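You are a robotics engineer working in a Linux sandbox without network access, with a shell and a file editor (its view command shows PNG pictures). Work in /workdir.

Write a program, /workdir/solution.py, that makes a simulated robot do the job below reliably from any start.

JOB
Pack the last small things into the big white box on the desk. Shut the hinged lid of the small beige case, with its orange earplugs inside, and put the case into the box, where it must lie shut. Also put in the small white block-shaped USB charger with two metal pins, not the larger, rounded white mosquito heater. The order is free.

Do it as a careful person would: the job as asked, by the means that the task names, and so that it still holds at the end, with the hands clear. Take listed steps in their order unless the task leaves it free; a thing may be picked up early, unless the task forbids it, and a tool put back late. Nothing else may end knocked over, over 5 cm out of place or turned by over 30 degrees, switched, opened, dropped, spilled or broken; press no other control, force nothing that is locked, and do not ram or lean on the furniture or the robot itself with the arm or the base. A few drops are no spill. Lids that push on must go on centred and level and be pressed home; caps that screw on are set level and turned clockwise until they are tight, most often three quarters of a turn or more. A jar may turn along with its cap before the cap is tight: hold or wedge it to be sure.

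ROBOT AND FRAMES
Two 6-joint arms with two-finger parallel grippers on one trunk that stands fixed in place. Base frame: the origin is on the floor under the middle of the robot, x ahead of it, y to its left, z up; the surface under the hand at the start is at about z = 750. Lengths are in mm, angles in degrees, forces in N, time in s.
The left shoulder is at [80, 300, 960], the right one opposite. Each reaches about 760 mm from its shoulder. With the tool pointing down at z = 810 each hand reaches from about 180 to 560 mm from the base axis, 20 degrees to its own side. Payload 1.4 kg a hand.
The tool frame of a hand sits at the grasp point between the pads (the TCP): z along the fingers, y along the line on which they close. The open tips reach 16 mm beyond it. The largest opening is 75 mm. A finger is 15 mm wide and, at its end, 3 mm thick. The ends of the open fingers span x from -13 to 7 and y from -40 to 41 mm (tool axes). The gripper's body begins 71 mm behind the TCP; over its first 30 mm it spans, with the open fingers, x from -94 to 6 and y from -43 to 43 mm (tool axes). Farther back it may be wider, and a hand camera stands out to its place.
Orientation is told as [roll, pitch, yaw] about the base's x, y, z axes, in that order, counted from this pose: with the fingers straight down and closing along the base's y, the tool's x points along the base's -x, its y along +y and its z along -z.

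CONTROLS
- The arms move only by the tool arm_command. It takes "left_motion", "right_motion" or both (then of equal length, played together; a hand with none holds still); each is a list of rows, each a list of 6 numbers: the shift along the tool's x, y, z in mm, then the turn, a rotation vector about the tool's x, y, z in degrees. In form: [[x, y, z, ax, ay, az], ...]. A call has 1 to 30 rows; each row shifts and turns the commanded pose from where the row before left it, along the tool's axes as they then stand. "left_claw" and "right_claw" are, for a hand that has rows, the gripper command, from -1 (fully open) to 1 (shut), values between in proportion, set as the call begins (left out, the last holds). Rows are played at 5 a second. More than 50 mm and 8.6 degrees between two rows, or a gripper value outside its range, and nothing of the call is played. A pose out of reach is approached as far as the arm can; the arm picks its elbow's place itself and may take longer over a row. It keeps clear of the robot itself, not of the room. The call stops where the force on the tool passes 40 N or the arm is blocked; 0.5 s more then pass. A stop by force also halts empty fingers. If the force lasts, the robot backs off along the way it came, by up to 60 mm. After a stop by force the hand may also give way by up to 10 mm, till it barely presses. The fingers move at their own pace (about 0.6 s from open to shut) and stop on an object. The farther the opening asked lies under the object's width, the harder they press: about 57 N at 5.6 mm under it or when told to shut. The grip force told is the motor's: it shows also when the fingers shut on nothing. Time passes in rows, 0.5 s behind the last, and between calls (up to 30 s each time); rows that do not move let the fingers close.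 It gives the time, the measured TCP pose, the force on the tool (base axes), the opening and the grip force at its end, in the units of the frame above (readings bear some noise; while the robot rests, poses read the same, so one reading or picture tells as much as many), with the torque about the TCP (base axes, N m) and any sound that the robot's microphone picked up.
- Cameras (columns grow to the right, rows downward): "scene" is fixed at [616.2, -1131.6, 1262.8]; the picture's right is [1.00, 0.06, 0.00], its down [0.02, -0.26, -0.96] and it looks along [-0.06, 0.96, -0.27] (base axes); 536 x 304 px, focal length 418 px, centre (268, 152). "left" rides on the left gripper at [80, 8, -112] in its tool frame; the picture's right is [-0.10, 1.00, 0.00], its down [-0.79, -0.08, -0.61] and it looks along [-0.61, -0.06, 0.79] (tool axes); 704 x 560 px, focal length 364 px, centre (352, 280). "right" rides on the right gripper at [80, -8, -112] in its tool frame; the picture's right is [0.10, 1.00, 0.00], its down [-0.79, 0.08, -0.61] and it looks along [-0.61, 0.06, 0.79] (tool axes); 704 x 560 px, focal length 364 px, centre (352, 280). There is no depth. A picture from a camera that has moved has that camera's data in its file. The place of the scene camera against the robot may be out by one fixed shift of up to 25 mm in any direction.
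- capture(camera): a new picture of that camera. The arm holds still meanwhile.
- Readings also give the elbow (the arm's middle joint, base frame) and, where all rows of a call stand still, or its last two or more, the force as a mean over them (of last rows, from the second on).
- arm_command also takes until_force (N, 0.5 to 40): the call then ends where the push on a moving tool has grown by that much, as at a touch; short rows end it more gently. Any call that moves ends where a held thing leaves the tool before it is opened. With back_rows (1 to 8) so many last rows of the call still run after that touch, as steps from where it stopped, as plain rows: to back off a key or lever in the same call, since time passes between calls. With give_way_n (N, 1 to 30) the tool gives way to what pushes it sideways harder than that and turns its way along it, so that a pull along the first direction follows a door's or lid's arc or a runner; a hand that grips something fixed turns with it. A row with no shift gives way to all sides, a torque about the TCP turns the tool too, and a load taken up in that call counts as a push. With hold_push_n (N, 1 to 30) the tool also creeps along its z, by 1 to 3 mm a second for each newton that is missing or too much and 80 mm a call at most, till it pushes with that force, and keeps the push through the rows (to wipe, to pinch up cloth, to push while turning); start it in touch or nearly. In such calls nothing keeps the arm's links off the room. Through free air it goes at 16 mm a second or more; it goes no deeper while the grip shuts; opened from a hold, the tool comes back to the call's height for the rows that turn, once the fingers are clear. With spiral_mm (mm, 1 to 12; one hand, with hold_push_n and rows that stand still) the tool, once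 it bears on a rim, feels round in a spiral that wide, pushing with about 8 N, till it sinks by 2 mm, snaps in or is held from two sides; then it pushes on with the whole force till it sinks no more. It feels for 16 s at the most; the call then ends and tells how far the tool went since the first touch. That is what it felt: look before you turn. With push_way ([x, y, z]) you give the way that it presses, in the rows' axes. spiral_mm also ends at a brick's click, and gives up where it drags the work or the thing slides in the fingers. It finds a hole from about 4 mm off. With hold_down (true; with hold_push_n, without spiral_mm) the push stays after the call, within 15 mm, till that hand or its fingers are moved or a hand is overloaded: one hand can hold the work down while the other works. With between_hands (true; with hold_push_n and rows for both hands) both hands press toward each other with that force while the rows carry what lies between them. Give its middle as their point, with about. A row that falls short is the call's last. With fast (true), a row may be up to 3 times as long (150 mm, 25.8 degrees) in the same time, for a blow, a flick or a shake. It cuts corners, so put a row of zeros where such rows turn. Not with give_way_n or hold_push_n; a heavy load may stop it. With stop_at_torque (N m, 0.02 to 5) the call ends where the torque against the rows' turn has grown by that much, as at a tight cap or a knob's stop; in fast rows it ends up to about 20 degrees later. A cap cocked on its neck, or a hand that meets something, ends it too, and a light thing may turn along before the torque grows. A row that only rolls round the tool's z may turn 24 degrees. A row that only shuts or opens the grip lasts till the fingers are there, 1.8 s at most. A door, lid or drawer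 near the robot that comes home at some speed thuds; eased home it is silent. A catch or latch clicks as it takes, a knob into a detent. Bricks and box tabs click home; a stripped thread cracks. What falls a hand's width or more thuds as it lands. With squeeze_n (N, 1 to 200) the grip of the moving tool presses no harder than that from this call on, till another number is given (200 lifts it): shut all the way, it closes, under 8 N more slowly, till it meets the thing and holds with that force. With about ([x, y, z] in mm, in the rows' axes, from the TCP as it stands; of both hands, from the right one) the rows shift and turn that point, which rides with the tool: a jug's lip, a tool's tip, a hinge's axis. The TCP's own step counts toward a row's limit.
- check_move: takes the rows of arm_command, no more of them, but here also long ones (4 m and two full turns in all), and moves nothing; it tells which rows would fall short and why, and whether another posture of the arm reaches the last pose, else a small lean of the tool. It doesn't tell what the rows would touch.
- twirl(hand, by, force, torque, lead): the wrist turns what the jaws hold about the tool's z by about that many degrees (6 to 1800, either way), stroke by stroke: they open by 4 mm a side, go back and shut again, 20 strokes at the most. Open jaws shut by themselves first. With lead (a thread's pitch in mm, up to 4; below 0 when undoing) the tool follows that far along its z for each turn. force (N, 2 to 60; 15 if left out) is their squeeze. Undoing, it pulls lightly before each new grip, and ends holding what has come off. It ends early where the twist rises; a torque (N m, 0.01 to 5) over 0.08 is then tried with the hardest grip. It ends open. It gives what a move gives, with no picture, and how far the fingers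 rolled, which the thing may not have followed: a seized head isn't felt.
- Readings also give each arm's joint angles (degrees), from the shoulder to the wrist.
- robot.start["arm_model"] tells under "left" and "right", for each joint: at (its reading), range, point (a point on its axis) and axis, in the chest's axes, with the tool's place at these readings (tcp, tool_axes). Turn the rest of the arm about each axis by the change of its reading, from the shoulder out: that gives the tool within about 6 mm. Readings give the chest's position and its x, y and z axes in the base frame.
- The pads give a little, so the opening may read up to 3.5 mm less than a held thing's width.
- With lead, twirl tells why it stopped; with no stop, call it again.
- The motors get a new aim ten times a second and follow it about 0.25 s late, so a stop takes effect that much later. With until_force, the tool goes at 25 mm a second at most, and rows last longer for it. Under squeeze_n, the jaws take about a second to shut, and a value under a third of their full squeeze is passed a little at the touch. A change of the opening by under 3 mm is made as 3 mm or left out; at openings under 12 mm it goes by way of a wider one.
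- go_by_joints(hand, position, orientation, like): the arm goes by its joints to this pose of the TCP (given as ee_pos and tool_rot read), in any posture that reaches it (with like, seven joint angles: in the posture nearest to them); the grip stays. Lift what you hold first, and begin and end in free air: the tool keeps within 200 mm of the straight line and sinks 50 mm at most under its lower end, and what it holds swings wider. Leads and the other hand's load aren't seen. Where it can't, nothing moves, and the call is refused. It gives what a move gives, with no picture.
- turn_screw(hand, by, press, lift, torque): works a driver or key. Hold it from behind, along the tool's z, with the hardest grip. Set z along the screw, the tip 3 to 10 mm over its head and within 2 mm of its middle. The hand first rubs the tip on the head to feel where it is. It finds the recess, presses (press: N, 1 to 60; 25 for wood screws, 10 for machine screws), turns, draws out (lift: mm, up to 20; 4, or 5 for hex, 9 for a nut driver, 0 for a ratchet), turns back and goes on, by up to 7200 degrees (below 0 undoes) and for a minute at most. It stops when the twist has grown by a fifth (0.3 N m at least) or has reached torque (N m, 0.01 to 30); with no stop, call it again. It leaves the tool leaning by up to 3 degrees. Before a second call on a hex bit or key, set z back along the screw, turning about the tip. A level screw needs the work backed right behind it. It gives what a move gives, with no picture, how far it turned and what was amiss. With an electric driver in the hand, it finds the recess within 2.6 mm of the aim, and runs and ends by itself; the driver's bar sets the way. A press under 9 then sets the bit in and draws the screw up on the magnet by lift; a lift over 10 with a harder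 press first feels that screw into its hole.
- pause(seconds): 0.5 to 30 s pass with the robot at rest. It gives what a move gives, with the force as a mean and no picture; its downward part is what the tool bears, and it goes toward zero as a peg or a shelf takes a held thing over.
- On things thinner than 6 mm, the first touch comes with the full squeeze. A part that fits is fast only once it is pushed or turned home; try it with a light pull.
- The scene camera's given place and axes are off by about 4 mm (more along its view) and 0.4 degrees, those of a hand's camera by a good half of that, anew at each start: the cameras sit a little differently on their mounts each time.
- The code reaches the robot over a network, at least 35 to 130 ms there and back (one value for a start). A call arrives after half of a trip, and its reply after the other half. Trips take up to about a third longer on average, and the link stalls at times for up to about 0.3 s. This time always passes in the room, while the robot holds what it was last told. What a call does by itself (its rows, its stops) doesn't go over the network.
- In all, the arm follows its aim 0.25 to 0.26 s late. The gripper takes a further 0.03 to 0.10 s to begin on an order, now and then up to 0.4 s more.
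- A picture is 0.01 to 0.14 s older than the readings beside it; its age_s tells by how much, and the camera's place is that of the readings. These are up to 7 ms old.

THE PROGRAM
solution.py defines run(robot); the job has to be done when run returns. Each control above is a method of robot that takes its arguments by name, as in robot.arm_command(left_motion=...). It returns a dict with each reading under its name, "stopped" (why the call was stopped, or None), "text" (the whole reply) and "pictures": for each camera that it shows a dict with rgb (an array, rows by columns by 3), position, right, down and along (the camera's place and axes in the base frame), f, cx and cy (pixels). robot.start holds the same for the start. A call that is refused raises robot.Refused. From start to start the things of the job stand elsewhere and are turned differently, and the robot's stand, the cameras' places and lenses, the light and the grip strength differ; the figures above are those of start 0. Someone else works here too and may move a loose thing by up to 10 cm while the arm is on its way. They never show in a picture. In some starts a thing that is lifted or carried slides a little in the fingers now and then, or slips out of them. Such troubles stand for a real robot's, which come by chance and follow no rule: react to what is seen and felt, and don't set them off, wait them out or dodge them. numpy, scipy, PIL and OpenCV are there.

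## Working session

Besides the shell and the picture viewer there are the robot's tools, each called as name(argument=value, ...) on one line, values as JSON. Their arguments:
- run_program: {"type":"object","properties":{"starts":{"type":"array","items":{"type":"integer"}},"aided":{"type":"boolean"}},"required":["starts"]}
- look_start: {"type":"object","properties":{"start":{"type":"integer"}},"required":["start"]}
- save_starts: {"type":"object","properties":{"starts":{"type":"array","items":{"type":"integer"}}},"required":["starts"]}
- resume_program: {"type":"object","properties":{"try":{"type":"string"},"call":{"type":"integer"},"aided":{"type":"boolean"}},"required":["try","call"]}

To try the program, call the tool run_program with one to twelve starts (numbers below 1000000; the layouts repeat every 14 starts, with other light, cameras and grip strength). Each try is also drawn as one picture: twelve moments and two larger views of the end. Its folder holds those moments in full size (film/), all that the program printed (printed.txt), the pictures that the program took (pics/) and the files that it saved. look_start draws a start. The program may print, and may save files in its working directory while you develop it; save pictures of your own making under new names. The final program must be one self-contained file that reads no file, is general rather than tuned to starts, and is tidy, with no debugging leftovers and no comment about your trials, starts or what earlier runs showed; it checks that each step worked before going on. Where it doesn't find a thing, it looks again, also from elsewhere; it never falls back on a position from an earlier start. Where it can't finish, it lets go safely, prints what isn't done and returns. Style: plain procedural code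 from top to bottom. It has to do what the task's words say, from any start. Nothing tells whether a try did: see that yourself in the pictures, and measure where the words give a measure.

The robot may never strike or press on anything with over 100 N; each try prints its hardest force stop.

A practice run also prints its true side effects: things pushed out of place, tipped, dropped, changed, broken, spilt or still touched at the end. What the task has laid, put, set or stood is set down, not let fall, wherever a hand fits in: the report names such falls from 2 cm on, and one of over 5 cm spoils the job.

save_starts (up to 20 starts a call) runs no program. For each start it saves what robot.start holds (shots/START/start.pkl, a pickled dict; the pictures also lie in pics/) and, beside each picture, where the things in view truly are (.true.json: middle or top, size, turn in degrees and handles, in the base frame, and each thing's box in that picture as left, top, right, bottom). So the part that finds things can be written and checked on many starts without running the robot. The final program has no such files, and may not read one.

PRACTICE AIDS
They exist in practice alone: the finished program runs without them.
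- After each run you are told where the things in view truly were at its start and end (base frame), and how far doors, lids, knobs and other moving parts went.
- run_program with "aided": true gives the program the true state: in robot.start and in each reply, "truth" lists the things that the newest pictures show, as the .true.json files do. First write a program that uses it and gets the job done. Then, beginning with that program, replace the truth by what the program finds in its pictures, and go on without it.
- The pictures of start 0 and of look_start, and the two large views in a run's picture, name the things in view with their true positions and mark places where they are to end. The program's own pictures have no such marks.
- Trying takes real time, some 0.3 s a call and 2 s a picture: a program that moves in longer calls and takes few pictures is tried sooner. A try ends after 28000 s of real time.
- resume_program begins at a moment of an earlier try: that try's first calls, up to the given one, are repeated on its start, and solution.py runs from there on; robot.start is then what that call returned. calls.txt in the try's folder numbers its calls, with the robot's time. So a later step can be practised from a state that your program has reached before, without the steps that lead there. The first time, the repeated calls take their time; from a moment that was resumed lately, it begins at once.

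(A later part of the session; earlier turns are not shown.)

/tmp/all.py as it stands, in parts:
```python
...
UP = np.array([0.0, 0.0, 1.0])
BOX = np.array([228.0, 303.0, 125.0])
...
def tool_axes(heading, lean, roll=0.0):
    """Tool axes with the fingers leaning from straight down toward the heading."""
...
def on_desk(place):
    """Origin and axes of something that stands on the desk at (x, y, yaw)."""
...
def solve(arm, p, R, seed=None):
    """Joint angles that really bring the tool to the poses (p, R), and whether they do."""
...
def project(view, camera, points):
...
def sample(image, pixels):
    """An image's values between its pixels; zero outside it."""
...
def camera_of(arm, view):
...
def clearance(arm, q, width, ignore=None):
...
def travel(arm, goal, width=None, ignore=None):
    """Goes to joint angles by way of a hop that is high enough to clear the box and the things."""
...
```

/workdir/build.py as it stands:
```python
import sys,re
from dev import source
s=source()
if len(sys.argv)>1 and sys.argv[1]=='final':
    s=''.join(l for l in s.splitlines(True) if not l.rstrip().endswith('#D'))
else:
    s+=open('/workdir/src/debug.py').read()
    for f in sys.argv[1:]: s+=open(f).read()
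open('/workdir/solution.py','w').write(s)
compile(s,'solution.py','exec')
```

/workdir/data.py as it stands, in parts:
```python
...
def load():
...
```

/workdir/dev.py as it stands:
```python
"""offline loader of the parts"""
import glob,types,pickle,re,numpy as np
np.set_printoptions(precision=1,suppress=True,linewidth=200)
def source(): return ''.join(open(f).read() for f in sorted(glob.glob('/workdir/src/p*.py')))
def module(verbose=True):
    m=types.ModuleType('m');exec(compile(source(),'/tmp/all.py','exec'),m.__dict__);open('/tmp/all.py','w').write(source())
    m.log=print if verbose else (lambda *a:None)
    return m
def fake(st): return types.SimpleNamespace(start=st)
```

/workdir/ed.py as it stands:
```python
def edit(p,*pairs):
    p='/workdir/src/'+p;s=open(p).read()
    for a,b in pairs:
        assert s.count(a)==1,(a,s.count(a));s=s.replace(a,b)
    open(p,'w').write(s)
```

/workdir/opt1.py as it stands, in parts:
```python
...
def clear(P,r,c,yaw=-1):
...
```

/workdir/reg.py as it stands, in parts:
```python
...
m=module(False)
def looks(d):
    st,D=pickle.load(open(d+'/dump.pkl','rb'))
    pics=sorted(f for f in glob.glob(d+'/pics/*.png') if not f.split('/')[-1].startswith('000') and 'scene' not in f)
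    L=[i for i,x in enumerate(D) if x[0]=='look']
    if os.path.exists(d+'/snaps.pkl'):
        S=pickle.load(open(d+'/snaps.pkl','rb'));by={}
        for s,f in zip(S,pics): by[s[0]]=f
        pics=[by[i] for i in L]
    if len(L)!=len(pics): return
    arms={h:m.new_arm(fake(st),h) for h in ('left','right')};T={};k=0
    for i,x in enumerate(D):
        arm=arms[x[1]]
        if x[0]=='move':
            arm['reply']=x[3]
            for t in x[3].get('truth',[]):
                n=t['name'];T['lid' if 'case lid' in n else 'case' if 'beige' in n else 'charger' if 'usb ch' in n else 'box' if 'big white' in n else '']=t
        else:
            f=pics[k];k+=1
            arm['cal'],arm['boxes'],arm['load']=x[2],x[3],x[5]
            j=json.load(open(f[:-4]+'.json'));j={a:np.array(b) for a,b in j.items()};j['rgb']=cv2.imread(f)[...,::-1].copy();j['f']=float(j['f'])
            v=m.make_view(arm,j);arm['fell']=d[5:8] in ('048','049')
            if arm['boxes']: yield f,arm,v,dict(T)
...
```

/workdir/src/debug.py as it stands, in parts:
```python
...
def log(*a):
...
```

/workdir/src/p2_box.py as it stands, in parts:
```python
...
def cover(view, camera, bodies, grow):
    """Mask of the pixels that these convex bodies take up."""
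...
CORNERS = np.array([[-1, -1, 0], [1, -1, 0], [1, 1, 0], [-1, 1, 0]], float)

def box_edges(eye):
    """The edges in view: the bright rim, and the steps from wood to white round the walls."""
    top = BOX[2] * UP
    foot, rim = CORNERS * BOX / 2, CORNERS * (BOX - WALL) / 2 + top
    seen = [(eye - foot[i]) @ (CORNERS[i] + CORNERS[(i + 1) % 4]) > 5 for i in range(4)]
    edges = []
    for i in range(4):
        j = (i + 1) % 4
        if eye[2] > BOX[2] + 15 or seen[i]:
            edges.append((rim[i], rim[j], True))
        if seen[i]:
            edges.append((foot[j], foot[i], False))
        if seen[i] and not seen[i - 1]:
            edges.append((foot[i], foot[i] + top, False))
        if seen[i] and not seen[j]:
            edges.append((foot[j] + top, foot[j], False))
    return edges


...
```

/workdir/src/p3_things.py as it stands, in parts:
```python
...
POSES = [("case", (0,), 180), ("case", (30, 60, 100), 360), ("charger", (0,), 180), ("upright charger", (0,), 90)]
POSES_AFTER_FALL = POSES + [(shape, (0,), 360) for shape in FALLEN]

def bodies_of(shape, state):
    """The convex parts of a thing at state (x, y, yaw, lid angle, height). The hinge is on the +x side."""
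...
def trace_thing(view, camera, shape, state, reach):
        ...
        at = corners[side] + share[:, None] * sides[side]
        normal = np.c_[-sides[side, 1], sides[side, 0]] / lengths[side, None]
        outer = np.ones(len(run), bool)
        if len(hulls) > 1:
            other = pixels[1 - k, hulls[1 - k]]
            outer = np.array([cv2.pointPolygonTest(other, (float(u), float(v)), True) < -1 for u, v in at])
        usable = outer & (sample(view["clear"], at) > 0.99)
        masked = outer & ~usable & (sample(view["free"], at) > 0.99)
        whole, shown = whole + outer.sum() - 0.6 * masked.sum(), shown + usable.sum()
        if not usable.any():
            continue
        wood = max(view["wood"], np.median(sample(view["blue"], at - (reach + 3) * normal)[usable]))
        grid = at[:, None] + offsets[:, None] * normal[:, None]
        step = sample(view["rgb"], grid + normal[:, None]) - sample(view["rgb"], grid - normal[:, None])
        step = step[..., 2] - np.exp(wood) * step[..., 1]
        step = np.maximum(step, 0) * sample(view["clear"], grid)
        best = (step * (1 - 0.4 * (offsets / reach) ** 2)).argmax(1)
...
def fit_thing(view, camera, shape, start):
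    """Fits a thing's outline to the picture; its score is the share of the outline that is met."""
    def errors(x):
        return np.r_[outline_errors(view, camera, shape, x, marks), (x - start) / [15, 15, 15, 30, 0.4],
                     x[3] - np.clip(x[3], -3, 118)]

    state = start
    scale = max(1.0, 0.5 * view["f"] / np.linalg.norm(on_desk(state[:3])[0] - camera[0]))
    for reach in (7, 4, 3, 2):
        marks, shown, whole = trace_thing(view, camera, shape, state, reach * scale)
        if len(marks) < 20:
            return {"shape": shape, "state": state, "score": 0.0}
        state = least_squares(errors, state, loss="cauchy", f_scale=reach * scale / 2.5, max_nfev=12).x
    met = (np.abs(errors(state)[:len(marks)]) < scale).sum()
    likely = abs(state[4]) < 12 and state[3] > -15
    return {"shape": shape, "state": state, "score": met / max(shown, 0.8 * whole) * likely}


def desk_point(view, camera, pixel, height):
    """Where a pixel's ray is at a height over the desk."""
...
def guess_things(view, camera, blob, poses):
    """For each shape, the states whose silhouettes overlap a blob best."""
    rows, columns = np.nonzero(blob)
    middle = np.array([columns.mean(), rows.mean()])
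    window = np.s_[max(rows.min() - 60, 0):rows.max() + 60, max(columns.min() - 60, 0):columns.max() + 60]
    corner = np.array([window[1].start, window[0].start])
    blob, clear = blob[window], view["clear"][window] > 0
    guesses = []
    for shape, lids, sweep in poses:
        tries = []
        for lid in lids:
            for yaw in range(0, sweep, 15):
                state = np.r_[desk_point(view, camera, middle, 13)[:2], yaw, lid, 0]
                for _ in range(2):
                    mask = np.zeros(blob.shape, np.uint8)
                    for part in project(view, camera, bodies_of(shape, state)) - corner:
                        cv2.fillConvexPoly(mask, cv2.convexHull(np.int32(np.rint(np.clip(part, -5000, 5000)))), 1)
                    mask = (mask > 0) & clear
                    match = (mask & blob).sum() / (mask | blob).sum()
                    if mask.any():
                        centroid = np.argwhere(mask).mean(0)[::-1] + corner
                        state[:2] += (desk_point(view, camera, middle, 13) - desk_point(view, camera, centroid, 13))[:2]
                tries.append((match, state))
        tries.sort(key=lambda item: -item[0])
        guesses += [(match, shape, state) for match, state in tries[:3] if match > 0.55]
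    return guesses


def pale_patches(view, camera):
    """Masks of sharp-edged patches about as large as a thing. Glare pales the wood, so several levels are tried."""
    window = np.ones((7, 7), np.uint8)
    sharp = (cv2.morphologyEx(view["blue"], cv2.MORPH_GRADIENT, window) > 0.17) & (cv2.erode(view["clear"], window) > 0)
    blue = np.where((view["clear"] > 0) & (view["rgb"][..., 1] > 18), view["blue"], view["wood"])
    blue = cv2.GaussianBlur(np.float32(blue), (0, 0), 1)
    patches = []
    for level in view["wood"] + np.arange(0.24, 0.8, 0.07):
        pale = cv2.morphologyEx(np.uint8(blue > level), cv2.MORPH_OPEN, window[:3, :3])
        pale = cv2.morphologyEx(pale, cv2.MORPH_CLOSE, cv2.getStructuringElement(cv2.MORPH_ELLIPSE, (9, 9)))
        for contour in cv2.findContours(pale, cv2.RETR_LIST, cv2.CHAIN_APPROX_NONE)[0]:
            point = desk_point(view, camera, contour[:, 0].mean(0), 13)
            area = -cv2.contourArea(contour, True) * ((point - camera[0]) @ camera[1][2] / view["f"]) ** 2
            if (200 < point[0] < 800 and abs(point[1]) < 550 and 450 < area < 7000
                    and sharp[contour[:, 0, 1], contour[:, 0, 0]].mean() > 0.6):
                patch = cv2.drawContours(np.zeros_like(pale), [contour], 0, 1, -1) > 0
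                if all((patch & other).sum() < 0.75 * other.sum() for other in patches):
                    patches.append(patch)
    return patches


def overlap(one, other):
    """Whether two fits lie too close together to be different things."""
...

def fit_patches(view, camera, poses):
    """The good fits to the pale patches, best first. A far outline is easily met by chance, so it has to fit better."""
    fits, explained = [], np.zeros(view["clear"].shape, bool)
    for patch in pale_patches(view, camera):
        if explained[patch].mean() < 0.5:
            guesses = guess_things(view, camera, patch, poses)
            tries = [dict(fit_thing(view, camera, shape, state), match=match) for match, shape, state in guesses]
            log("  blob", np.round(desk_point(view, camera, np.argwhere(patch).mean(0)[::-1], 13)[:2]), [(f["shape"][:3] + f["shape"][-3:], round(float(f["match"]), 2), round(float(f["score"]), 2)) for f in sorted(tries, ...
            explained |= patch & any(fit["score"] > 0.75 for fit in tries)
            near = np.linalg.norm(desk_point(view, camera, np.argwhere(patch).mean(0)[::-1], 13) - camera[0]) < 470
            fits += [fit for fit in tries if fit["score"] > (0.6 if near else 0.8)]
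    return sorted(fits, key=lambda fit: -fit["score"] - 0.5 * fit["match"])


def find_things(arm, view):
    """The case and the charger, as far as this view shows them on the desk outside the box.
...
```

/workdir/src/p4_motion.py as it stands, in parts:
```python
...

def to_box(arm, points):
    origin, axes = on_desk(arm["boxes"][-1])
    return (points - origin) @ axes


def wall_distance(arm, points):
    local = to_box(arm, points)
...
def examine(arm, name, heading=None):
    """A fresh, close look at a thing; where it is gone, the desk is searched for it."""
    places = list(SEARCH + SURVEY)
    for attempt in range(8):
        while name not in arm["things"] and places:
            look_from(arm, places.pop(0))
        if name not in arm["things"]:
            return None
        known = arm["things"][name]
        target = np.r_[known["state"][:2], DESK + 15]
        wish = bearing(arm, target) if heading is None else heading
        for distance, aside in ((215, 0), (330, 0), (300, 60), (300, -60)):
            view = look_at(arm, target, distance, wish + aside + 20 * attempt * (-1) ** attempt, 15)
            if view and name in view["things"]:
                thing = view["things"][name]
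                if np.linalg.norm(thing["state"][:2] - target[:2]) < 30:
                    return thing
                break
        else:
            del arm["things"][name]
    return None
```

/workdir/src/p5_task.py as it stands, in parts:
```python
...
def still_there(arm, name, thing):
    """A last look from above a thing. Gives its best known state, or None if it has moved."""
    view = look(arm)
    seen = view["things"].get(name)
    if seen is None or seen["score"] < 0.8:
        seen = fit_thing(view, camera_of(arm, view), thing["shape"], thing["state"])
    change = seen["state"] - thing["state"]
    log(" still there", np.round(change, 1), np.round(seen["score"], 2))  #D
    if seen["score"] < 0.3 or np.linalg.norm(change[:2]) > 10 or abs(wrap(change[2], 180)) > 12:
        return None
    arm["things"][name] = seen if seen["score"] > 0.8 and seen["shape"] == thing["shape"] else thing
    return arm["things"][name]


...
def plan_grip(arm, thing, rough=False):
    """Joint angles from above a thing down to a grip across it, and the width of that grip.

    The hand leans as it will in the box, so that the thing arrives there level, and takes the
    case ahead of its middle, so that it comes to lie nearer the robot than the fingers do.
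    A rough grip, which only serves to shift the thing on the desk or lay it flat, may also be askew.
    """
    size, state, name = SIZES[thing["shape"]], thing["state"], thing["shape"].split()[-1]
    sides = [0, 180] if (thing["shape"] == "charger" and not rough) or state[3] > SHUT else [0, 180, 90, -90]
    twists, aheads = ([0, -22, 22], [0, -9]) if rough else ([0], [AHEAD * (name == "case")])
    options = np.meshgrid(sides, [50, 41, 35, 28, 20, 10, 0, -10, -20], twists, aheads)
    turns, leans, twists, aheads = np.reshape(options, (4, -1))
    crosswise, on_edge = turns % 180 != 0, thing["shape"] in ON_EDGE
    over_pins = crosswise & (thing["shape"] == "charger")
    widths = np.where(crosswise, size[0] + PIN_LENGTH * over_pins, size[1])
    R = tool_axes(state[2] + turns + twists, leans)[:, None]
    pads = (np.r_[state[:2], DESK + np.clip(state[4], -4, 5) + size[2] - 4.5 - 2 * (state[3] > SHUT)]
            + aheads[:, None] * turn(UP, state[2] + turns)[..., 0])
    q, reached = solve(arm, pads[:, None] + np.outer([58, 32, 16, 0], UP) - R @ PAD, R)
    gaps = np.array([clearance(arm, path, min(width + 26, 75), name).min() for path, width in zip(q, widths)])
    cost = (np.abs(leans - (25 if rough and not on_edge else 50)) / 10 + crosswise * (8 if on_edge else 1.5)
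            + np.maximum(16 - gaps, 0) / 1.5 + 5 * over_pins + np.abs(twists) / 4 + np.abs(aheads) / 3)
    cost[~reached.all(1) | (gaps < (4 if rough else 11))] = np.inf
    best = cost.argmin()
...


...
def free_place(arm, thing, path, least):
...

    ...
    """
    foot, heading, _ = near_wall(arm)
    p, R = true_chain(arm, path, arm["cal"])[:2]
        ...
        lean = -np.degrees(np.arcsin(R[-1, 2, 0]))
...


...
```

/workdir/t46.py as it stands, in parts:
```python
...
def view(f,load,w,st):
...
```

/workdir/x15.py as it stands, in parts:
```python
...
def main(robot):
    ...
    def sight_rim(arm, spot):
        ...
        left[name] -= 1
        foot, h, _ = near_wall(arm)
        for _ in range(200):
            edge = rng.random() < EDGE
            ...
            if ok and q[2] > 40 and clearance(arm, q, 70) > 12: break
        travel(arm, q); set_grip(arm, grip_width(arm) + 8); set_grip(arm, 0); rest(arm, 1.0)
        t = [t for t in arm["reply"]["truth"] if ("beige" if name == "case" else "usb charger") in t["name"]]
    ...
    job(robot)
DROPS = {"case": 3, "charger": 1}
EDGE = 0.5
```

resume_program(try="052_start135791", call=53, aided=true)

```text
start 135791: the program ran to its end; ended at 356 s after 133 calls; force stops 0; side effects: earplug case was dropped, not set down; beige earplug case was let fall 11 cm into its place; picture: runs/054_start135791/film.png
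truly, at the start (base frame, mm): earplug case lid middle [508.0, 50.0, 785.0], turned to 100.0 degrees (shut 0.0, open 115.0); beige earplug case middle [480.0, 50.0, 757.0], turned -90.0 degrees; big white box middle [736.0, -13.0, 812.0], turned -91.0 degrees; white usb charger middle [500.0, -130.0, 763.0], turned -89.0 degrees; orange earplug middle [474.0, 50.0, 759.0], turned 0.0 degrees; orange earplug middle [486.0, 50.0, 759.0], turned -179.0 degrees; cap of the body lotion tube middle [637.0, -95.0, 767.0], turned -91.0 degrees; white tube of body lotion middle [690.0, -95.0, 760.0], turned -91.0 degrees; broad white shoe cloth carton middle [735.0, -136.0, 762.0], turned -91.0 degrees; pale pouch with a shower cap middle [686.0, -49.0, 759.0]; thick white supply flex middle [614.0, 612.0, 738.0]
truly, at the end (base frame, mm): earplug case lid middle [604.0, 4.0, 773.0], turned to -0.0 degrees (shut 0.0, open 115.0); beige earplug case middle [615.0, 4.0, 773.0], turned -91.0 degrees; big white box middle [736.0, -13.0, 812.0], turned -91.0 degrees; white usb charger middle [717.0, -122.0, 785.0], turned 115.0 degrees; cap of the body lotion tube middle [637.0, -95.0, 767.0], turned -91.0 degrees; white tube of body lotion middle [690.0, -95.0, 760.0], turned -91.0 degrees; broad white shoe cloth carton middle [735.0, -136.0, 762.0], turned -91.0 degrees; pale pouch with a shower cap middle [686.0, -49.0, 759.0]; thick white supply flex middle [614.0, 612.0, 738.0]
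truly, parts that move: earplug case lid turns from 0 (shut) to 115 (open) degrees: 100 at the start, -0 to 100 on the way, -0 at the end; red switch of the socket block turns from -12 (shut) to 12 (open) degrees: -12 at the start, -12 to -12 on the way, -12 at the end
Not done: the case was not found
```

```bash
cd /workdir && grep "blob \[ *[56]" runs/054_start135791/log.txt | grep -v " -[34][0-9][0-9]\.\]\| [34][0-9][0-9]\.\]\| -1[0-9][0-9]\.\]" | uniq | cut -c1-170 | head -20; grep -m1 "case 6" runs/054_start135791/log.txt | cut -c1-200; cat > t52.py <<'E'
"""crops round the true case: picture, blue map, clear mask"""
from reg import *
d=sys.argv[1];ims=[];N=os.environ.get('N','case')
for f,arm,v,T in looks(d):
    if N not in T or 'box' not in T or len(arm['views'] or [1])<1: continue
    arm['fell']=True;found=m.find_things(arm,v);cam=m.camera_of(arm,v)
    c=np.array(T[N]['centre'],float);c[:2]-=np.array(T['box']['centre'][:2])-arm['boxes'][-1][:2]
    px=m.project(v,cam,c[None]);dist=np.linalg.norm(c-cam[0])
    if m.sample(v['free'],px)[0]<.9 or dist>450 or c[2]>790 or arm['load'] is not None: continue
    s=dist/150;M=np.float32([[s,0,80-s*px[0,0]],[0,s,80-s*px[0,1]]]);M[:,:2]*=.55;M[:,2]=80-M[0,0]*px[0]
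    im=cv2.imread(f);im=np.uint8(np.clip(im*(210/np.percentile(im,97)),0,255));a=cv2.warpAffine(im,M,(160,160))
    b=cv2.applyColorMap(np.uint8(np.clip((v['blue']-v['wood'])*200,0,255)),cv2.COLORMAP_TURBO);b[v['clear']==0]//=2;b=cv2.warpAffine(b,M,(160,160))
    for t in found.values():
        for part in m.project(v,cam,m.bodies_of(t['shape'],t['state'])):
            cv2.polylines(a,[cv2.convexHull(np.int32(np.rint(part*M[0,0]+M[:,2])))],True,(0,0,255))
    t=found.get(N)
    ims.append(cv2.putText(np.r_[a,b],f.split('/')[-1][:5]+' %d'%dist+(' %s %.2f'%(t['shape'][:4],t['score']) if t else ''),(3,12),0,.4,(0,255,255)))
ims=ims[:int(os.environ.get('K',27))]
while len(ims)%9: ims.append(ims[0]*0)
cv2.imwrite('m.png',np.concatenate([np.concatenate(ims[i:i+9],1) for i in range(0,len(ims),9)],0))
E
python3 - <<'E'
import pickle,glob,os
d='/workdir/runs/054_start135791'
st,D=pickle.load(open(d+'/dump.pkl','rb'));print('arm_model' in st, sorted(os.listdir(d+'/pics'))[:6],len(glob.glob(d+'/pics/*.png')),len(pickle.load(open(d+'/snaps.pkl','rb'))))
E
```

```text
   >1 t101 [ 452.7 -119.7  997. ] F [4. 2. 0.] w 0.0 6.6  lid -0 case 615,4,773 y-91 t90 box 736,-13,812 y-91 t0 charger 500,-130,763 y-89 t90  
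True ['070_right.json', '070_right.png', '073_right.json', '073_right.png', '075_right.json', '075_right.png'] 51 51
```

```bash
cd /workdir && python3 t52.py runs/054_start135791
```

```text
(no output)
```

View /workdir/m.png

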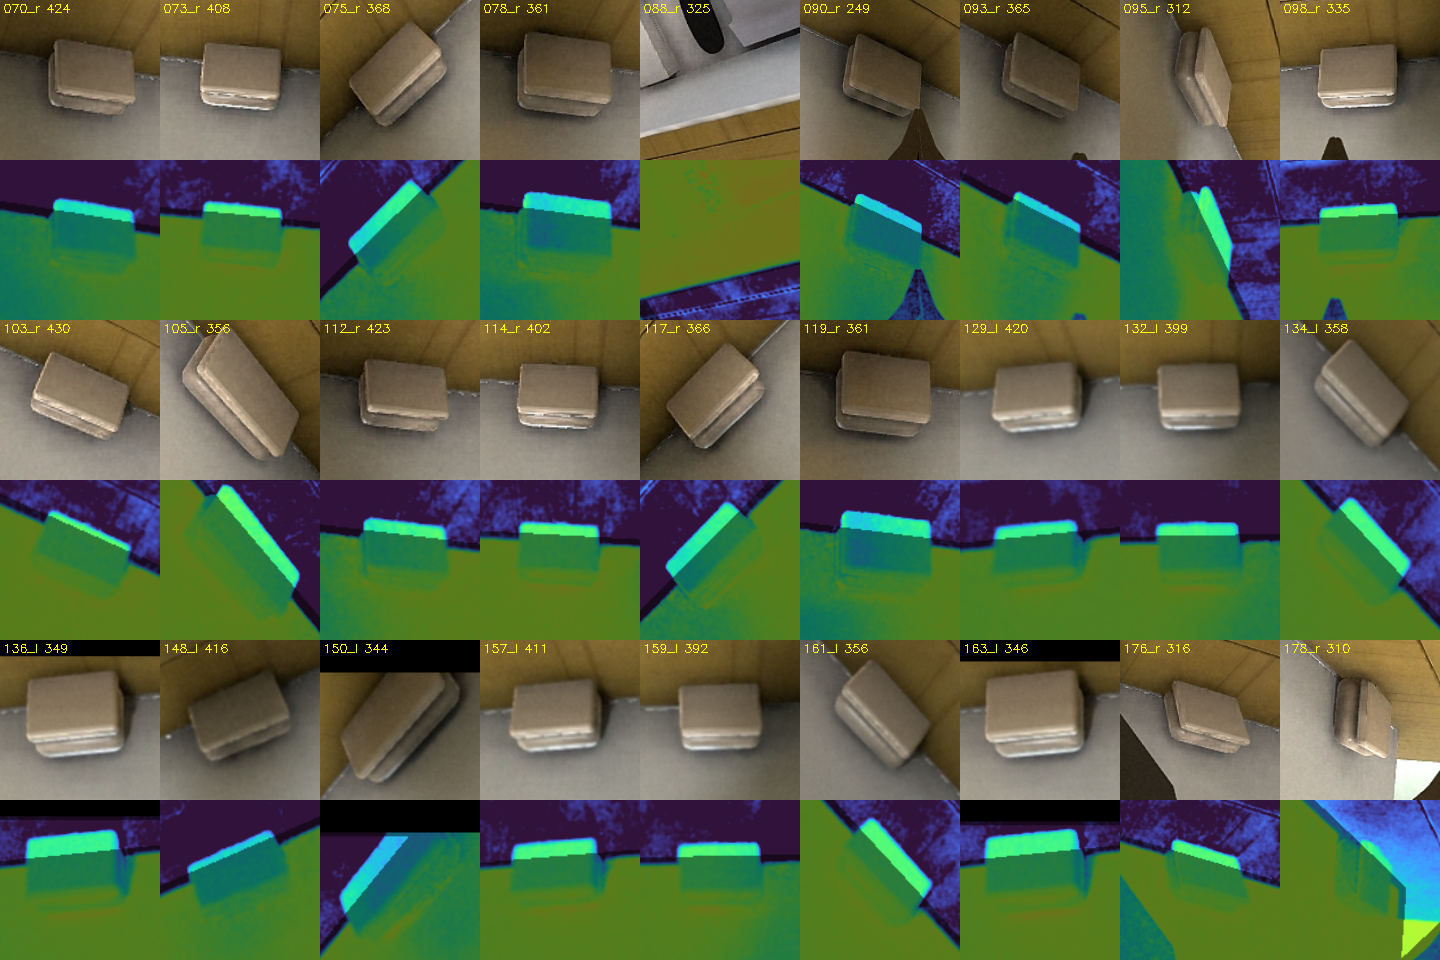

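```bash
cd /workdir && sed -i 's/"fell"/"astray"/g; s/POSES_AFTER_FALL/POSES_ASTRAY/g' src/p*.py x17.py x14.py && sed -i "s/'fell'/'astray'/g" reg.py t50.py t52.py t51.py && sed -i "s/in ('048','049')/>='048' and d[5:8] not in ('051','052','053')/" reg.py && python3 - <<'E'
from ed import edit
edit('p4_motion.py',
('''def to_box(arm, points):
    origin, axes = on_desk(arm["boxes"][-1])
    return (points - origin) @ axes


''',''),
('''            del arm["things"][name]
''','''            del arm["things"][name]
            arm["astray"] = True
'''))
edit('p2_box.py',
('''def box_edges(eye):''','''def to_box(arm, points):
    origin, axes = on_desk(arm["boxes"][-1])
    return (points - origin) @ axes


def box_edges(eye):'''))
edit('p3_things.py',
('''0.6 * masked.sum()''','''0.7 * masked.sum()'''),
('''                for _ in range(2):
''','''                for _ in range(rounds):
'''),
('''    blob, clear = blob[window], view["clear"][window] > 0
''','''    blob, clear = blob[window], view["clear"][window] > 0
    rounds = 2 if clear.all() else 4
'''),
('''def pale_patches(view, camera):
    """Masks of sharp-edged patches about as large as a thing. Glare pales the wood, so several levels are tried."""
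''','''def pale_patches(view, camera, least_area, least_sharp):
    """Masks of sharp-edged patches about as large as a thing. Glare pales the wood, so several levels are tried."""
'''),
('''450 < area < 7000''','''least_area < area < 7000'''),
('''.mean() > 0.6):''','''.mean() > least_sharp):'''))
s=open('src/p3_things.py').read()
i=s.index('def fit_patches')
s=s[:i]+'''def outside_box(arm, fit):
    beyond = np.abs(to_box(arm, bodies_of(fit["shape"], fit["state"]))[..., :2]) - BOX[:2] / 2
    return beyond.max(-1).min() > -6


def fit_patches(arm, view, camera):
    """The good fits to the pale patches, best first. A far outline is easily met by chance, so it has to fit better.

    A thing that has gone astray may lie any way up, or so near the box that only a strip of it shows against the wood.
    """
    poses, least = (POSES_ASTRAY, (220, 0.38)) if arm["astray"] else (POSES, (450, 0.6))
    fits, explained = [], np.zeros(view["clear"].shape, bool)
    for patch in pale_patches(view, camera, *least):
        if explained[patch].mean() < 0.5:
            guesses = guess_things(view, camera, patch, poses)
            tries = [dict(fit_thing(view, camera, shape, state), match=match) for match, shape, state in guesses]
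            tries = [fit for fit in tries if outside_box(arm, fit)]
            log("  blob", np.round(desk_point(view, camera, np.argwhere(patch).mean(0)[::-1], 13)[:2]), [(f["shape"][:3] + f["shape"][-3:], round(float(f["match"]), 2), round(float(f["score"]), 2)) for f in sorted(tries, key=lambda f: -f["score"])[:4]])  #D
            explained |= patch & any(fit["score"] > 0.75 for fit in tries)
            near = np.linalg.norm(desk_point(view, camera, np.argwhere(patch).mean(0)[::-1], 13) - camera[0]) < 470
            fits += [fit for fit in tries if fit["score"] > (0.6 if near else 0.8)]
    return sorted(fits, key=lambda fit: -fit["score"] - 0.5 * fit["match"])


def find_things(arm, view):
    """The case and the charger, as far as this view shows them on the desk outside the box.

    Once one has gone astray they may touch each other, so a second pass masks what the first has found.
    """
    camera = camera_of(arm, view)
    origin, axes = on_desk(arm["boxes"][-1])
    box = np.concatenate([CORNERS * BOX / 2, CORNERS * BOX / 2 + BOX[2] * UP])
    box = np.linspace(box[:, None], box[None], 9).reshape(-1, 3) @ axes.T + origin
    box = box[(box - camera[0]) @ camera[1][2] > 20]
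    view["clear"] = view["free"] * ~cover(view, camera, [box] if len(box) else [], 4)
    found = {}
    for second in (False, True):
        if second and not (arm["astray"] and len(found) == 1):
            break
        bodies = [part for fit in found.values() for part in bodies_of(fit["shape"], fit["state"])]
        for fit in fit_patches(arm, dict(view, clear=view["clear"] * ~cover(view, camera, bodies, 2)), camera):
            if not any(overlap(fit, other) for other in found.values()):
                found.setdefault(fit["shape"].split()[-1], fit)
    return found


'''
open('src/p3_things.py','w').write(s)
E
time python3 t52.py runs/054_start135791
```

```text
real	0m55.419s
user	0m55.279s
sys	0m0.151s
```

View /workdir/m.png

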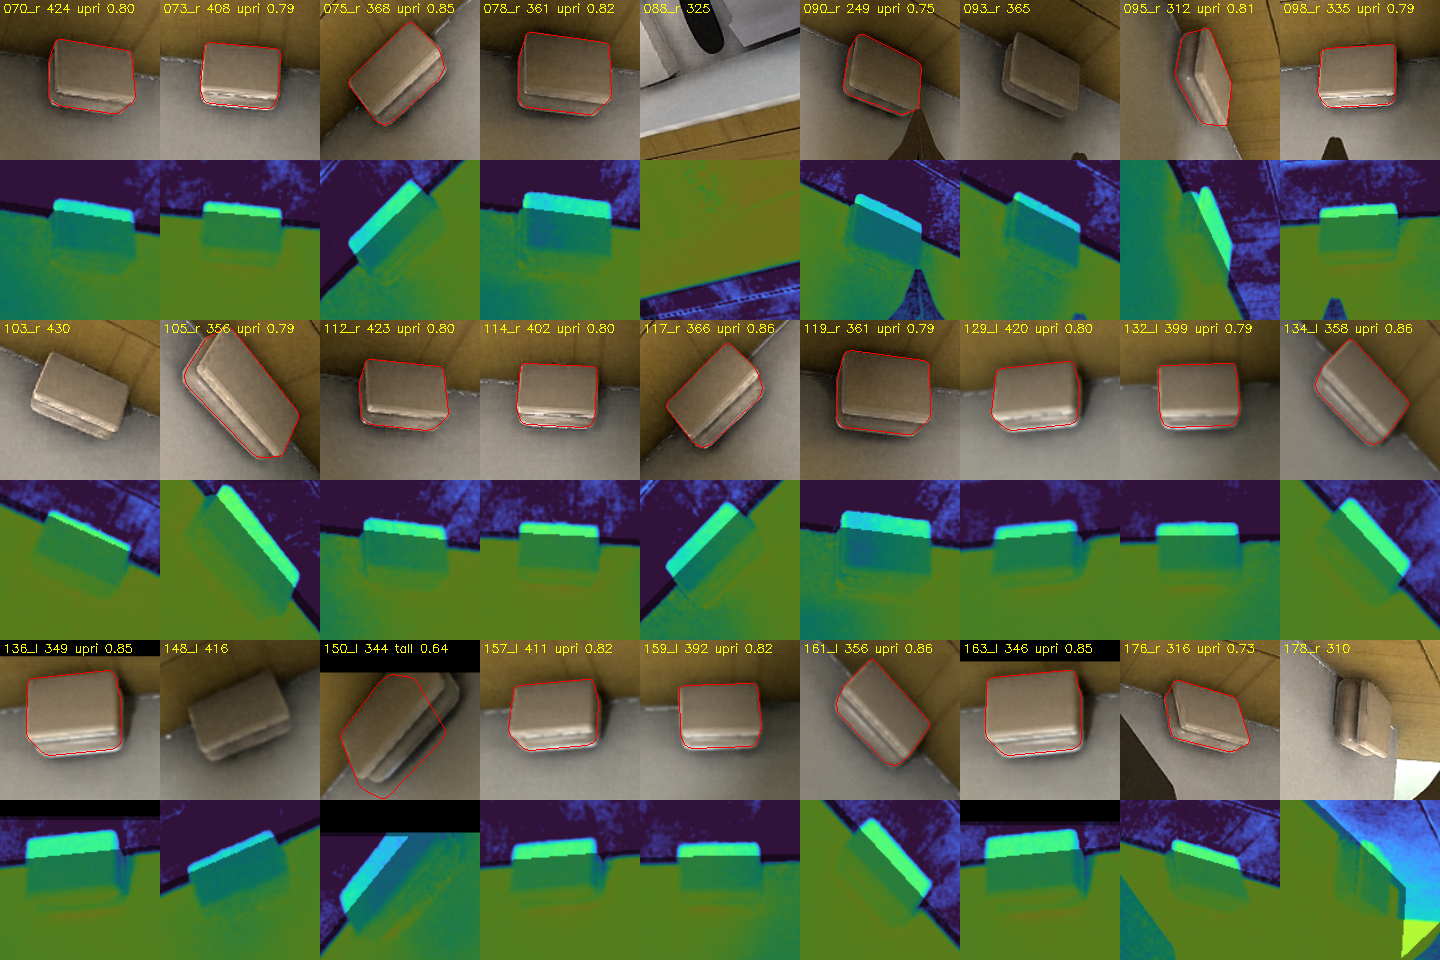

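```bash
cd /workdir && python3 - <<'E'
from ed import edit
edit('p3_things.py',
('''            return {"shape": shape, "state": state, "score": 0.0}
''','''            return {"shape": shape, "state": state, "score": 0.0, "hidden": shown < 25}
'''))
edit('p5_task.py',
('''    """A last look from above a thing. Gives its best known state, or None if it has moved."""
''','''    """A last look from above a thing. Gives its best known state, or None if it is seen to have moved."""
'''),
('''    change = seen["state"] - thing["state"]
''','''    if seen.get("hidden"):
        return thing
    change = seen["state"] - thing["state"]
'''),
('''([0, -22, 22], [0, -9])''','''([0, -22, 22], [0, -4, -9])'''))
E
python3 build.py x17.py && echo ok
```

```text
ok
```

resume_program(try="052_start135791", call=53, aided=true)

```text
start 135791: the program ran to its end; ended at 321 s after 119 calls; force stops 0; side effects: none; picture: runs/055_start135791/film.png
truly, at the start (base frame, mm): earplug case lid middle [508.0, 50.0, 785.0], turned to 100.0 degrees (shut 0.0, open 115.0); beige earplug case middle [480.0, 50.0, 757.0], turned -90.0 degrees; big white box middle [736.0, -13.0, 812.0], turned -91.0 degrees; white usb charger middle [500.0, -130.0, 763.0], turned -89.0 degrees; orange earplug middle [474.0, 50.0, 759.0], turned 0.0 degrees; orange earplug middle [486.0, 50.0, 759.0], turned -179.0 degrees; cap of the body lotion tube middle [637.0, -95.0, 767.0], turned -91.0 degrees; white tube of body lotion middle [690.0, -95.0, 760.0], turned -91.0 degrees; broad white shoe cloth carton middle [735.0, -136.0, 762.0], turned -91.0 degrees; pale pouch with a shower cap middle [686.0, -49.0, 759.0]; thick white supply flex middle [614.0, 612.0, 738.0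]
truly, at the end (base frame, mm): earplug case lid middle [720.0, -61.0, 781.0], turned to -0.0 degrees (shut 0.0, open 115.0); beige earplug case middle [718.0, -58.0, 771.0], turned -90.0 degrees; big white box middle [736.0, -13.0, 812.0], turned -91.0 degrees; white usb charger middle [724.0, -121.0, 785.0], turned 111.0 degrees; cap of the body lotion tube middle [637.0, -95.0, 767.0], turned -91.0 degrees; white tube of body lotion middle [690.0, -95.0, 760.0], turned -91.0 degrees; broad white shoe cloth carton middle [735.0, -136.0, 762.0], turned -91.0 degrees; thick white supply flex middle [614.0, 612.0, 738.0]
truly, parts that move: earplug case lid turns from 0 (shut) to 115 (open) degrees: 100 at the start, -0 to 100 on the way, -0 at the end
The charger and the shut case are in the box.
```

```bash
cd /workdir && awk '/grip plan/{f=1} f' runs/055_start135791/log.txt | grep -v "settle\|  box\|cost\|blob\|travel hop" | head -24 | cut -c1-175 | sed 's/box 736,-13,812 y-91 t0//; s/charger 500,-130,763 y-89 t90//'
```

```text
 grip plan 0.0 50.0 0.0 10.0 inf -269.0
 grip plan 180 50 0 -9 7.4 9.0
 grip plan 180 50 0 -9 7.4 9.0
   >20 t141 [604.8   7.2 850.6] F [4. 3. 2.] w 74.7 0.0  lid -0 case 615,4,773 y-91 t90    
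   @21 LOOK True {}
 still there [-2.  -0.7  1.9  0.   2.8] 0.73
 grip plan 180 50 0 -9 6.9 10.0
   >22 t143 [604.9   8.1 826.4] F [1. 0. 2.] w 74.7 0.0  lid -0 case 615,4,773 y-91 t90    
   >23 t145 [604.5   7.7 820.3] F [1. 0. 1.] w 74.7 0.1  lid -0 case 615,4,773 y-91 t90    
   >24 t146 [601.6   6.5 786.5] F [4. 2. 1.] w 74.7 0.1  lid -0 case 615,4,773 y-91 t90    
   >25 t148 [602.3   6.9 784.6] F [-5. -4.  1.] w 74.7 0.0  lid -0 case 615,4,773 y-91 t90    
   >26 t149 [602.9   7.  785.9] F [ 0. -1. -1.] w 74.7 0.0  lid -0 case 615,4,773 y-91 t90    
   >27 t150 [604.2   8.8 788.3] F [ 0.  1. -3.] w 74.7 0.1  lid -0 case 615,4,773 y-91 t90    
   >28 t152 [605.1   9.5 790. ] F [ 0. -1.  0.] w 53.4 32.9  lid -0 case 615,4,773 y-91 t90    
   >29 t153 [605.1   9.6 790. ] F [ 0.  0. -0.] w 53.4 32.5  lid -0 case 615,4,773 y-91 t90    
   >30 t155 [604.3   8.5 843.8] F [ 8.  6. -2.] w 53.4 33.1  lid -0 case 615,4,826 y-91 t89    
 place [-192. -134.    0.] 24.0
   >31 t160 [ 410.2 -126.5  849. ] F [-5. -2.  0.] w 53.4 33.3  lid 0 case 395,-128,829 y-91 t25    
   >32 t162 [ 412.5 -126.2  789.9] F [-2. -1.  2.] w 53.4 33.0  lid 0 case 397,-128,770 y-91 t25    
   >33 t164 [ 410.8 -127.4  786.1] F [ 1.  1. -0.] w 73.4 0.0  lid -0 case 401,-128,757 y-91 t0    
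   >34 t166 [ 411.  -129.1  847. ] F [ 0.  1. -2.] w 73.4 0.0  lid -0 case 401,-128,757 y-91 t0    
   >35 t168 [ 435.8 -118.   867.9] F [3. 2. 0.] w 0.0 23.8  lid -0 case 401,-128,757 y-91 t0    
   @36 LOOK True {'case': ('case', array([ 409.4, -126. ,   -0.6,   -2.2,   -0.2]), 0.99), 'charger': ('char', array([ 508.6, -134.5,   92. ,    0. ,   -0.2]), 0.94)}
 grip plan 0.0 50.0 0.0 10.0 3.3 20.0
```

```bash
cd /workdir && python3 - <<'E'
s=open('x15.py').read()
a=s.index("            edge = ");b=s.index("        travel(arm, q)")
s=s[:a]+'''            q, ok = solve(arm, foot + [rng.uniform(-45, -18), rng.uniform(-110, 70), rng.uniform(70, 150)],
                          tool_axes(heading + rng.uniform(-15, 15), rng.uniform(20, 65), rng.uniform(-10, 10)))
            if ok and q[2] > 35 and clearance(arm, q, 70) > 6: break
'''+s[b:]
s=s.replace("foot, h, _","foot, heading, _").replace('"case": 3','"case": 3').replace("range(200)","range(600)")
open('x18.py','w').write(s)
E
python3 build.py x18.py && echo ok
```

```text
ok
```

run_program(starts=[0,2,5,7,9,11], aided=true)

```text
start 0: the program ran to its end; ended at 449 s after 228 calls; force stops 0; side effects: none; picture: runs/056_start0/film.png
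truly, at the start (base frame, mm): earplug case lid middle [508.0, 0.0, 785.0], turned to 100.0 degrees (shut 0.0, open 115.0); beige earplug case middle [480.0, 0.0, 757.0], turned -90.0 degrees; big white box middle [736.0, -63.0, 812.0], turned -91.0 degrees; white usb charger middle [500.0, -180.0, 763.0], turned -89.0 degrees; orange earplug middle [474.0, 0.0, 759.0], turned 0.0 degrees; orange earplug middle [486.0, 0.0, 759.0], turned -179.0 degrees; thick white supply flex middle [614.0, 562.0, 738.0]; white carton of cotton pads middle [668.0, 72.0, 762.0], turned -91.0 degrees; flat white carton of floss middle [733.0, 71.0, 758.0], turned -91.0 degrees
truly, at the end (base frame, mm): earplug case lid middle [697.0, -114.0, 780.0], turned to -0.0 degrees (shut 0.0, open 115.0); beige earplug case middle [697.0, -110.0, 770.0], turned -179.0 degrees; big white box middle [736.0, -63.0, 812.0], turned -91.0 degrees; orange earplug middle [682.0, -114.0, 770.0], turned 26.0 degrees; thick white supply flex middle [614.0, 562.0, 738.0]; white carton of cotton pads middle [668.0, 72.0, 762.0], turned -91.0 degrees; orange earplug middle [702.0, -121.0, 768.0], turned -82.0 degrees; flat white carton of floss middle [733.0, 71.0, 758.0], turned -91.0 degrees
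truly, parts that move: earplug case lid turns from 0 (shut) to 115 (open) degrees: 100 at the start, -0 to 100 on the way, -0 at the end; red switch of the socket block turns from -12 (shut) to 12 (open) degrees: -12 at the start, -12 to -12 on the way, -12 at the end
DROPPED case [(array([555., -47., 770.]), 86)]
DROPPED case [(array([ 523., -133.,  757.]), 0)]
DROPPED case [(array([589., -16., 757.]), 0)]
DROPPED charger [(array([ 474., -178.,  763.]), 90)]
The charger and the shut case are in the box.

start 2: the program ran to its end; ended at 425 s after 231 calls; force stops 2, the hardest at 40 N; side effects: none; picture: runs/056_start2/film.png
truly, at the start (base frame, mm): earplug case lid middle [508.0, 50.0, 785.0], turned to 100.0 degrees (shut 0.0, open 115.0); beige earplug case middle [480.0, 50.0, 757.0], turned -90.0 degrees; big white box middle [736.0, -13.0, 812.0], turned -91.0 degrees; white usb charger middle [500.0, -130.0, 763.0], turned -89.0 degrees; orange earplug middle [474.0, 50.0, 759.0], turned 0.0 degrees; orange earplug middle [486.0, 50.0, 759.0], turned -179.0 degrees; white carton of cotton pads middle [668.0, 122.0, 762.0], turned -91.0 degrees; flat white carton of floss middle [733.0, 121.0, 758.0], turned -91.0 degrees; thick white supply flex middle [614.0, 612.0, 738.0]
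truly, at the end (base frame, mm): earplug case lid middle [688.0, -65.0, 779.0], turned to -0.0 degrees (shut 0.0, open 115.0); beige earplug case middle [688.0, -61.0, 769.0], turned 3.0 degrees; big white box middle [736.0, -13.0, 812.0], turned -91.0 degrees; white carton of cotton pads middle [668.0, 122.0, 762.0], turned -91.0 degrees; orange earplug middle [697.0, -72.0, 767.0], turned 88.0 degrees; orange earplug middle [696.0, -64.0, 770.0], turned -85.0 degrees; flat white carton of floss middle [733.0, 121.0, 758.0], turned -91.0 degrees; thick white supply flex middle [614.0, 612.0, 738.0]
truly, parts that move: earplug case lid turns from 0 (shut) to 115 (open) degrees: 100 at the start, -0 to 100 on the way, -0 at the end; red switch of the socket block turns from -12 (shut) to 12 (open) degrees: -12 at the start, -12 to -12 on the way, -12 at the end
DROPPED case [(array([558., -66., 757.]), 0)]
DROPPED case [(array([588.,  -6., 757.]), 0)]
DROPPED case [(array([568., -62., 757.]), 0)]
t231 stopped in row 4 (right hand): the force on the tool passed its limit at 40 N (the readings are from after the stop); the commanded pose is now the me
t263 stopped in row 3 (right hand): the force on the tool passed its limit at 40 N (the readings are from after the stop); the commanded pose is now the me
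DROPPED charger [(array([ 579., -151.,  763.]), 90)]
The charger and the shut case are in the box.

start 5: the program ran to its end; ended at 442 s after 229 calls; force stops 0; side effects: none; picture: runs/056_start5/film.png
truly, at the start (base frame, mm): earplug case lid middle [508.0, 50.0, 785.0], turned to 100.0 degrees (shut 0.0, open 115.0); beige earplug case middle [480.0, 50.0, 757.0], turned -90.0 degrees; big white box middle [736.0, -13.0, 812.0], turned -91.0 degrees; white usb charger middle [500.0, -130.0, 763.0], turned -89.0 degrees; orange earplug middle [474.0, 50.0, 759.0], turned 0.0 degrees; orange earplug middle [486.0, 50.0, 759.0], turned -179.0 degrees; white carton of cotton pads middle [668.0, 122.0, 762.0], turned -91.0 degrees; flat white carton of floss middle [733.0, 121.0, 758.0], turned -91.0 degrees; thick white supply flex middle [614.0, 612.0, 738.0]; slim white toothbrush carton middle [739.0, 53.0, 762.0], turned -91.0 degrees; cap of the shampoo tube middle [722.0, 21.0, 767.0], turned -92.0 degrees
truly, at the end (base frame, mm): earplug case lid middle [703.0, -56.0, 782.0], turned to -0.0 degrees (shut 0.0, open 115.0); beige earplug case middle [705.0, -54.0, 772.0], turned -84.0 degrees; big white box middle [736.0, -13.0, 812.0], turned -91.0 degrees; white carton of cotton pads middle [668.0, 122.0, 762.0], turned -91.0 degrees; flat white carton of floss middle [733.0, 121.0, 758.0], turned -91.0 degrees; orange earplug middle [694.0, -57.0, 772.0], turned -4.0 degrees; thick white supply flex middle [614.0, 612.0, 738.0]; orange earplug middle [702.0, -53.0, 773.0], turned 2.0 degrees; slim white toothbrush carton middle [739.0, 53.0, 762.0], turned -91.0 degrees; cap of the shampoo tube middle [722.0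, 21.0, 767.0], turned -92.0 degrees
truly, parts that move: earplug case lid turns from 0 (shut) to 115 (open) degrees: 100 at the start, -0 to 100 on the way, -0 at the end; red switch of the socket block turns from -12 (shut) to 12 (open) degrees: -12 at the start, -12 to -12 on the way, -12 at the end
DROPPED case [(array([ 571., -113.,  757.]), 0)]
DROPPED case [(array([557., -71., 757.]), 0)]
DROPPED case [(array([599., -34., 757.]), 0)]
DROPPED charger [(array([ 408., -130.,  763.]), 90)]
The charger and the shut case are in the box.

start 7: the program ran to its end; ended at 433 s after 219 calls; force stops 0; side effects: none; picture: runs/056_start7/film.png
truly, at the start (base frame, mm): earplug case lid middle [508.0, 50.0, 785.0], turned to 100.0 degrees (shut 0.0, open 115.0); beige earplug case middle [480.0, 50.0, 757.0], turned -90.0 degrees; big white box middle [736.0, -13.0, 812.0], turned -91.0 degrees; white usb charger middle [500.0, -130.0, 763.0], turned -89.0 degrees; orange earplug middle [474.0, 50.0, 759.0], turned 0.0 degrees; orange earplug middle [486.0, 50.0, 759.0], turned -179.0 degrees; white carton of cotton pads middle [668.0, 122.0, 762.0], turned -91.0 degrees; flat white carton of floss middle [733.0, 121.0, 758.0], turned -91.0 degrees; pale pouch with a shower cap middle [686.0, -49.0, 759.0]; thick white supply flex middle [614.0, 612.0, 738.0]; slim white toothbrush carton middle [739.0, 53.0, 762.0], turned -91.0 degrees; cap of the shampoo tube middle [722.0, 21.0, 767.0], turned -92.0 degrees
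truly, at the end (base frame, mm): earplug case lid middle [695.0, -58.0, 781.0], turned to -0.0 degrees (shut 0.0, open 115.0); beige earplug case middle [696.0, -55.0, 771.0], turned -82.0 degrees; big white box middle [736.0, -13.0, 812.0], turned -91.0 degrees; white carton of cotton pads middle [668.0, 122.0, 762.0], turned -91.0 degrees; orange earplug middle [693.0, -67.0, 770.0], turned 54.0 degrees; flat white carton of floss middle [733.0, 121.0, 758.0], turned -91.0 degrees; pale pouch with a shower cap middle [685.0, -50.0, 760.0]; orange earplug middle [700.0, -62.0, 772.0], turned 42.0 degrees; thick white supply flex middle [614.0, 612.0, 738.0]; slim white toothbrush carton middle [739.0, 53.0, 762.0], turned -91.0 degrees; cap of the shampoo tube middle [722.0, 21.0, 767.0], turned -92.0 degrees
truly, parts that move: earplug case lid turns from 0 (shut) to 115 (open) degrees: 100 at the start, -0 to 100 on the way, -0 at the end; red switch of the socket block turns from -12 (shut) to 12 (open) degrees: -12 at the start, -12 to -12 on the way, -12 at the end
DROPPED case [(array([612., -83., 773.]), 88)]
DROPPED case [(array([581., -12., 757.]), 0)]
DROPPED case [(array([543., -27., 757.]), 0)]
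DROPPED charger [(array([ 499., -130.,  763.]), 90)]
The charger and the shut case are in the box.

start 9: the program ran to its end; ended at 702 s after 331 calls; force stops 0; side effects: none; picture: runs/056_start9/film.png
truly, at the start (base frame, mm): earplug case lid middle [508.0, 50.0, 785.0], turned to 100.0 degrees (shut 0.0, open 115.0); beige earplug case middle [480.0, 50.0, 757.0], turned -90.0 degrees; big white box middle [736.0, -13.0, 812.0], turned -91.0 degrees; white usb charger middle [500.0, -130.0, 763.0], turned -89.0 degrees; orange earplug middle [474.0, 50.0, 759.0], turned 0.0 degrees; orange earplug middle [486.0, 50.0, 759.0], turned -179.0 degrees; white carton of cotton pads middle [668.0, 122.0, 762.0], turned -91.0 degrees; flat white carton of floss middle [733.0, 121.0, 758.0], turned -91.0 degrees; thick white supply flex middle [614.0, 612.0, 738.0]; slim white toothbrush carton middle [739.0, 53.0, 762.0], turned -91.0 degrees
truly, at the end (base frame, mm): earplug case lid middle [758.0, -60.0, 778.0], turned to -0.0 degrees (shut 0.0, open 115.0); beige earplug case middle [755.0, -60.0, 768.0], turned 178.0 degrees; big white box middle [761.0, -15.0, 812.0], turned -88.0 degrees; white carton of cotton pads middle [684.0, 117.0, 762.0], turned -88.0 degrees; thick white supply flex middle [614.0, 612.0, 738.0]; flat white carton of floss middle [749.0, 119.0, 758.0], turned -88.0 degrees
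truly, parts that move: earplug case lid turns from 0 (shut) to 115 (open) degrees: 100 at the start, -0 to 100 on the way, -0 at the end; red switch of the socket block turns from -12 (shut) to 12 (open) degrees: -12 at the start, -12 to -12 on the way, -12 at the end
DROPPED case [(array([592.,  43., 757.]), 0)]
DROPPED case [(array([583., -59., 757.]), 0)]
DROPPED case [(array([592., -75., 771.]), 72)]
t244 stopped in row 2 (right hand): the held thing left the tool; the commanded pose is now the measured one
t324 stopped in row 2 (right hand): the held thing left the tool; the commanded pose is now the measured one
DROPPED charger [(array([ 588., -165.,  764.]), 90)]
The charger and the shut case are in the box.

start 11: the program ran to its end; ended at 487 s after 249 calls; force stops 0; side effects: none; picture: runs/056_start11/film.png
truly, at the start (base frame, mm): earplug case lid middle [508.0, 50.0, 785.0], turned to 100.0 degrees (shut 0.0, open 115.0); beige earplug case middle [480.0, 50.0, 757.0], turned -90.0 degrees; big white box middle [736.0, -13.0, 812.0], turned -91.0 degrees; white usb charger middle [500.0, -130.0, 763.0], turned -89.0 degrees; orange earplug middle [474.0, 50.0, 759.0], turned 0.0 degrees; orange earplug middle [486.0, 50.0, 759.0], turned -179.0 degrees; white carton of cotton pads middle [668.0, 122.0, 762.0], turned -91.0 degrees; flat white carton of floss middle [733.0, 121.0, 758.0], turned -91.0 degrees; thick white supply flex middle [614.0, 612.0, 738.0]; slim white toothbrush carton middle [739.0, 53.0, 762.0], turned -91.0 degrees; cap of the shampoo tube middle [722.0, 21.0, 767.0], turned -92.0 degrees
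truly, at the end (base frame, mm): earplug case lid middle [732.0, -60.0, 764.0], turned to -0.0 degrees (shut 0.0, open 115.0); beige earplug case middle [732.0, -64.0, 774.0], turned 2.0 degrees; big white box middle [736.0, -13.0, 812.0], turned -91.0 degrees; white carton of cotton pads middle [668.0, 122.0, 762.0], turned -91.0 degrees; pale pouch with a shower cap middle [682.0, -44.0, 759.0]; flat white carton of floss middle [733.0, 121.0, 758.0], turned -91.0 degrees; thick white supply flex middle [614.0, 612.0, 738.0]; orange earplug middle [720.0, -66.0, 770.0], turned -163.0 degrees; orange earplug middle [749.0, -65.0, 769.0], turned -79.0 degrees; slim white toothbrush carton middle [739.0, 53.0, 762.0], turned -91.0 degrees; cap of the shampoo tube middle [722.0, 21.0, 767.0], turned -92.0 degrees
truly, parts that move: earplug case lid turns from 0 (shut) to 115 (open) degrees: 100 at the start, -0 to 100 on the way, -0 at the end; red switch of the socket block turns from -12 (shut) to 12 (open) degrees: -12 at the start, -12 to -12 on the way, -12 at the end
DROPPED case [(array([558., -89., 770.]), 86)]
DROPPED case [(array([577.,  -3., 764.]), 180)]
DROPPED case [(array([ 576., -115.,  764.]), 180)]
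DROPPED charger [(array([ 524., -123.,  763.]), 90)]
The charger and the shut case are in the box.
```

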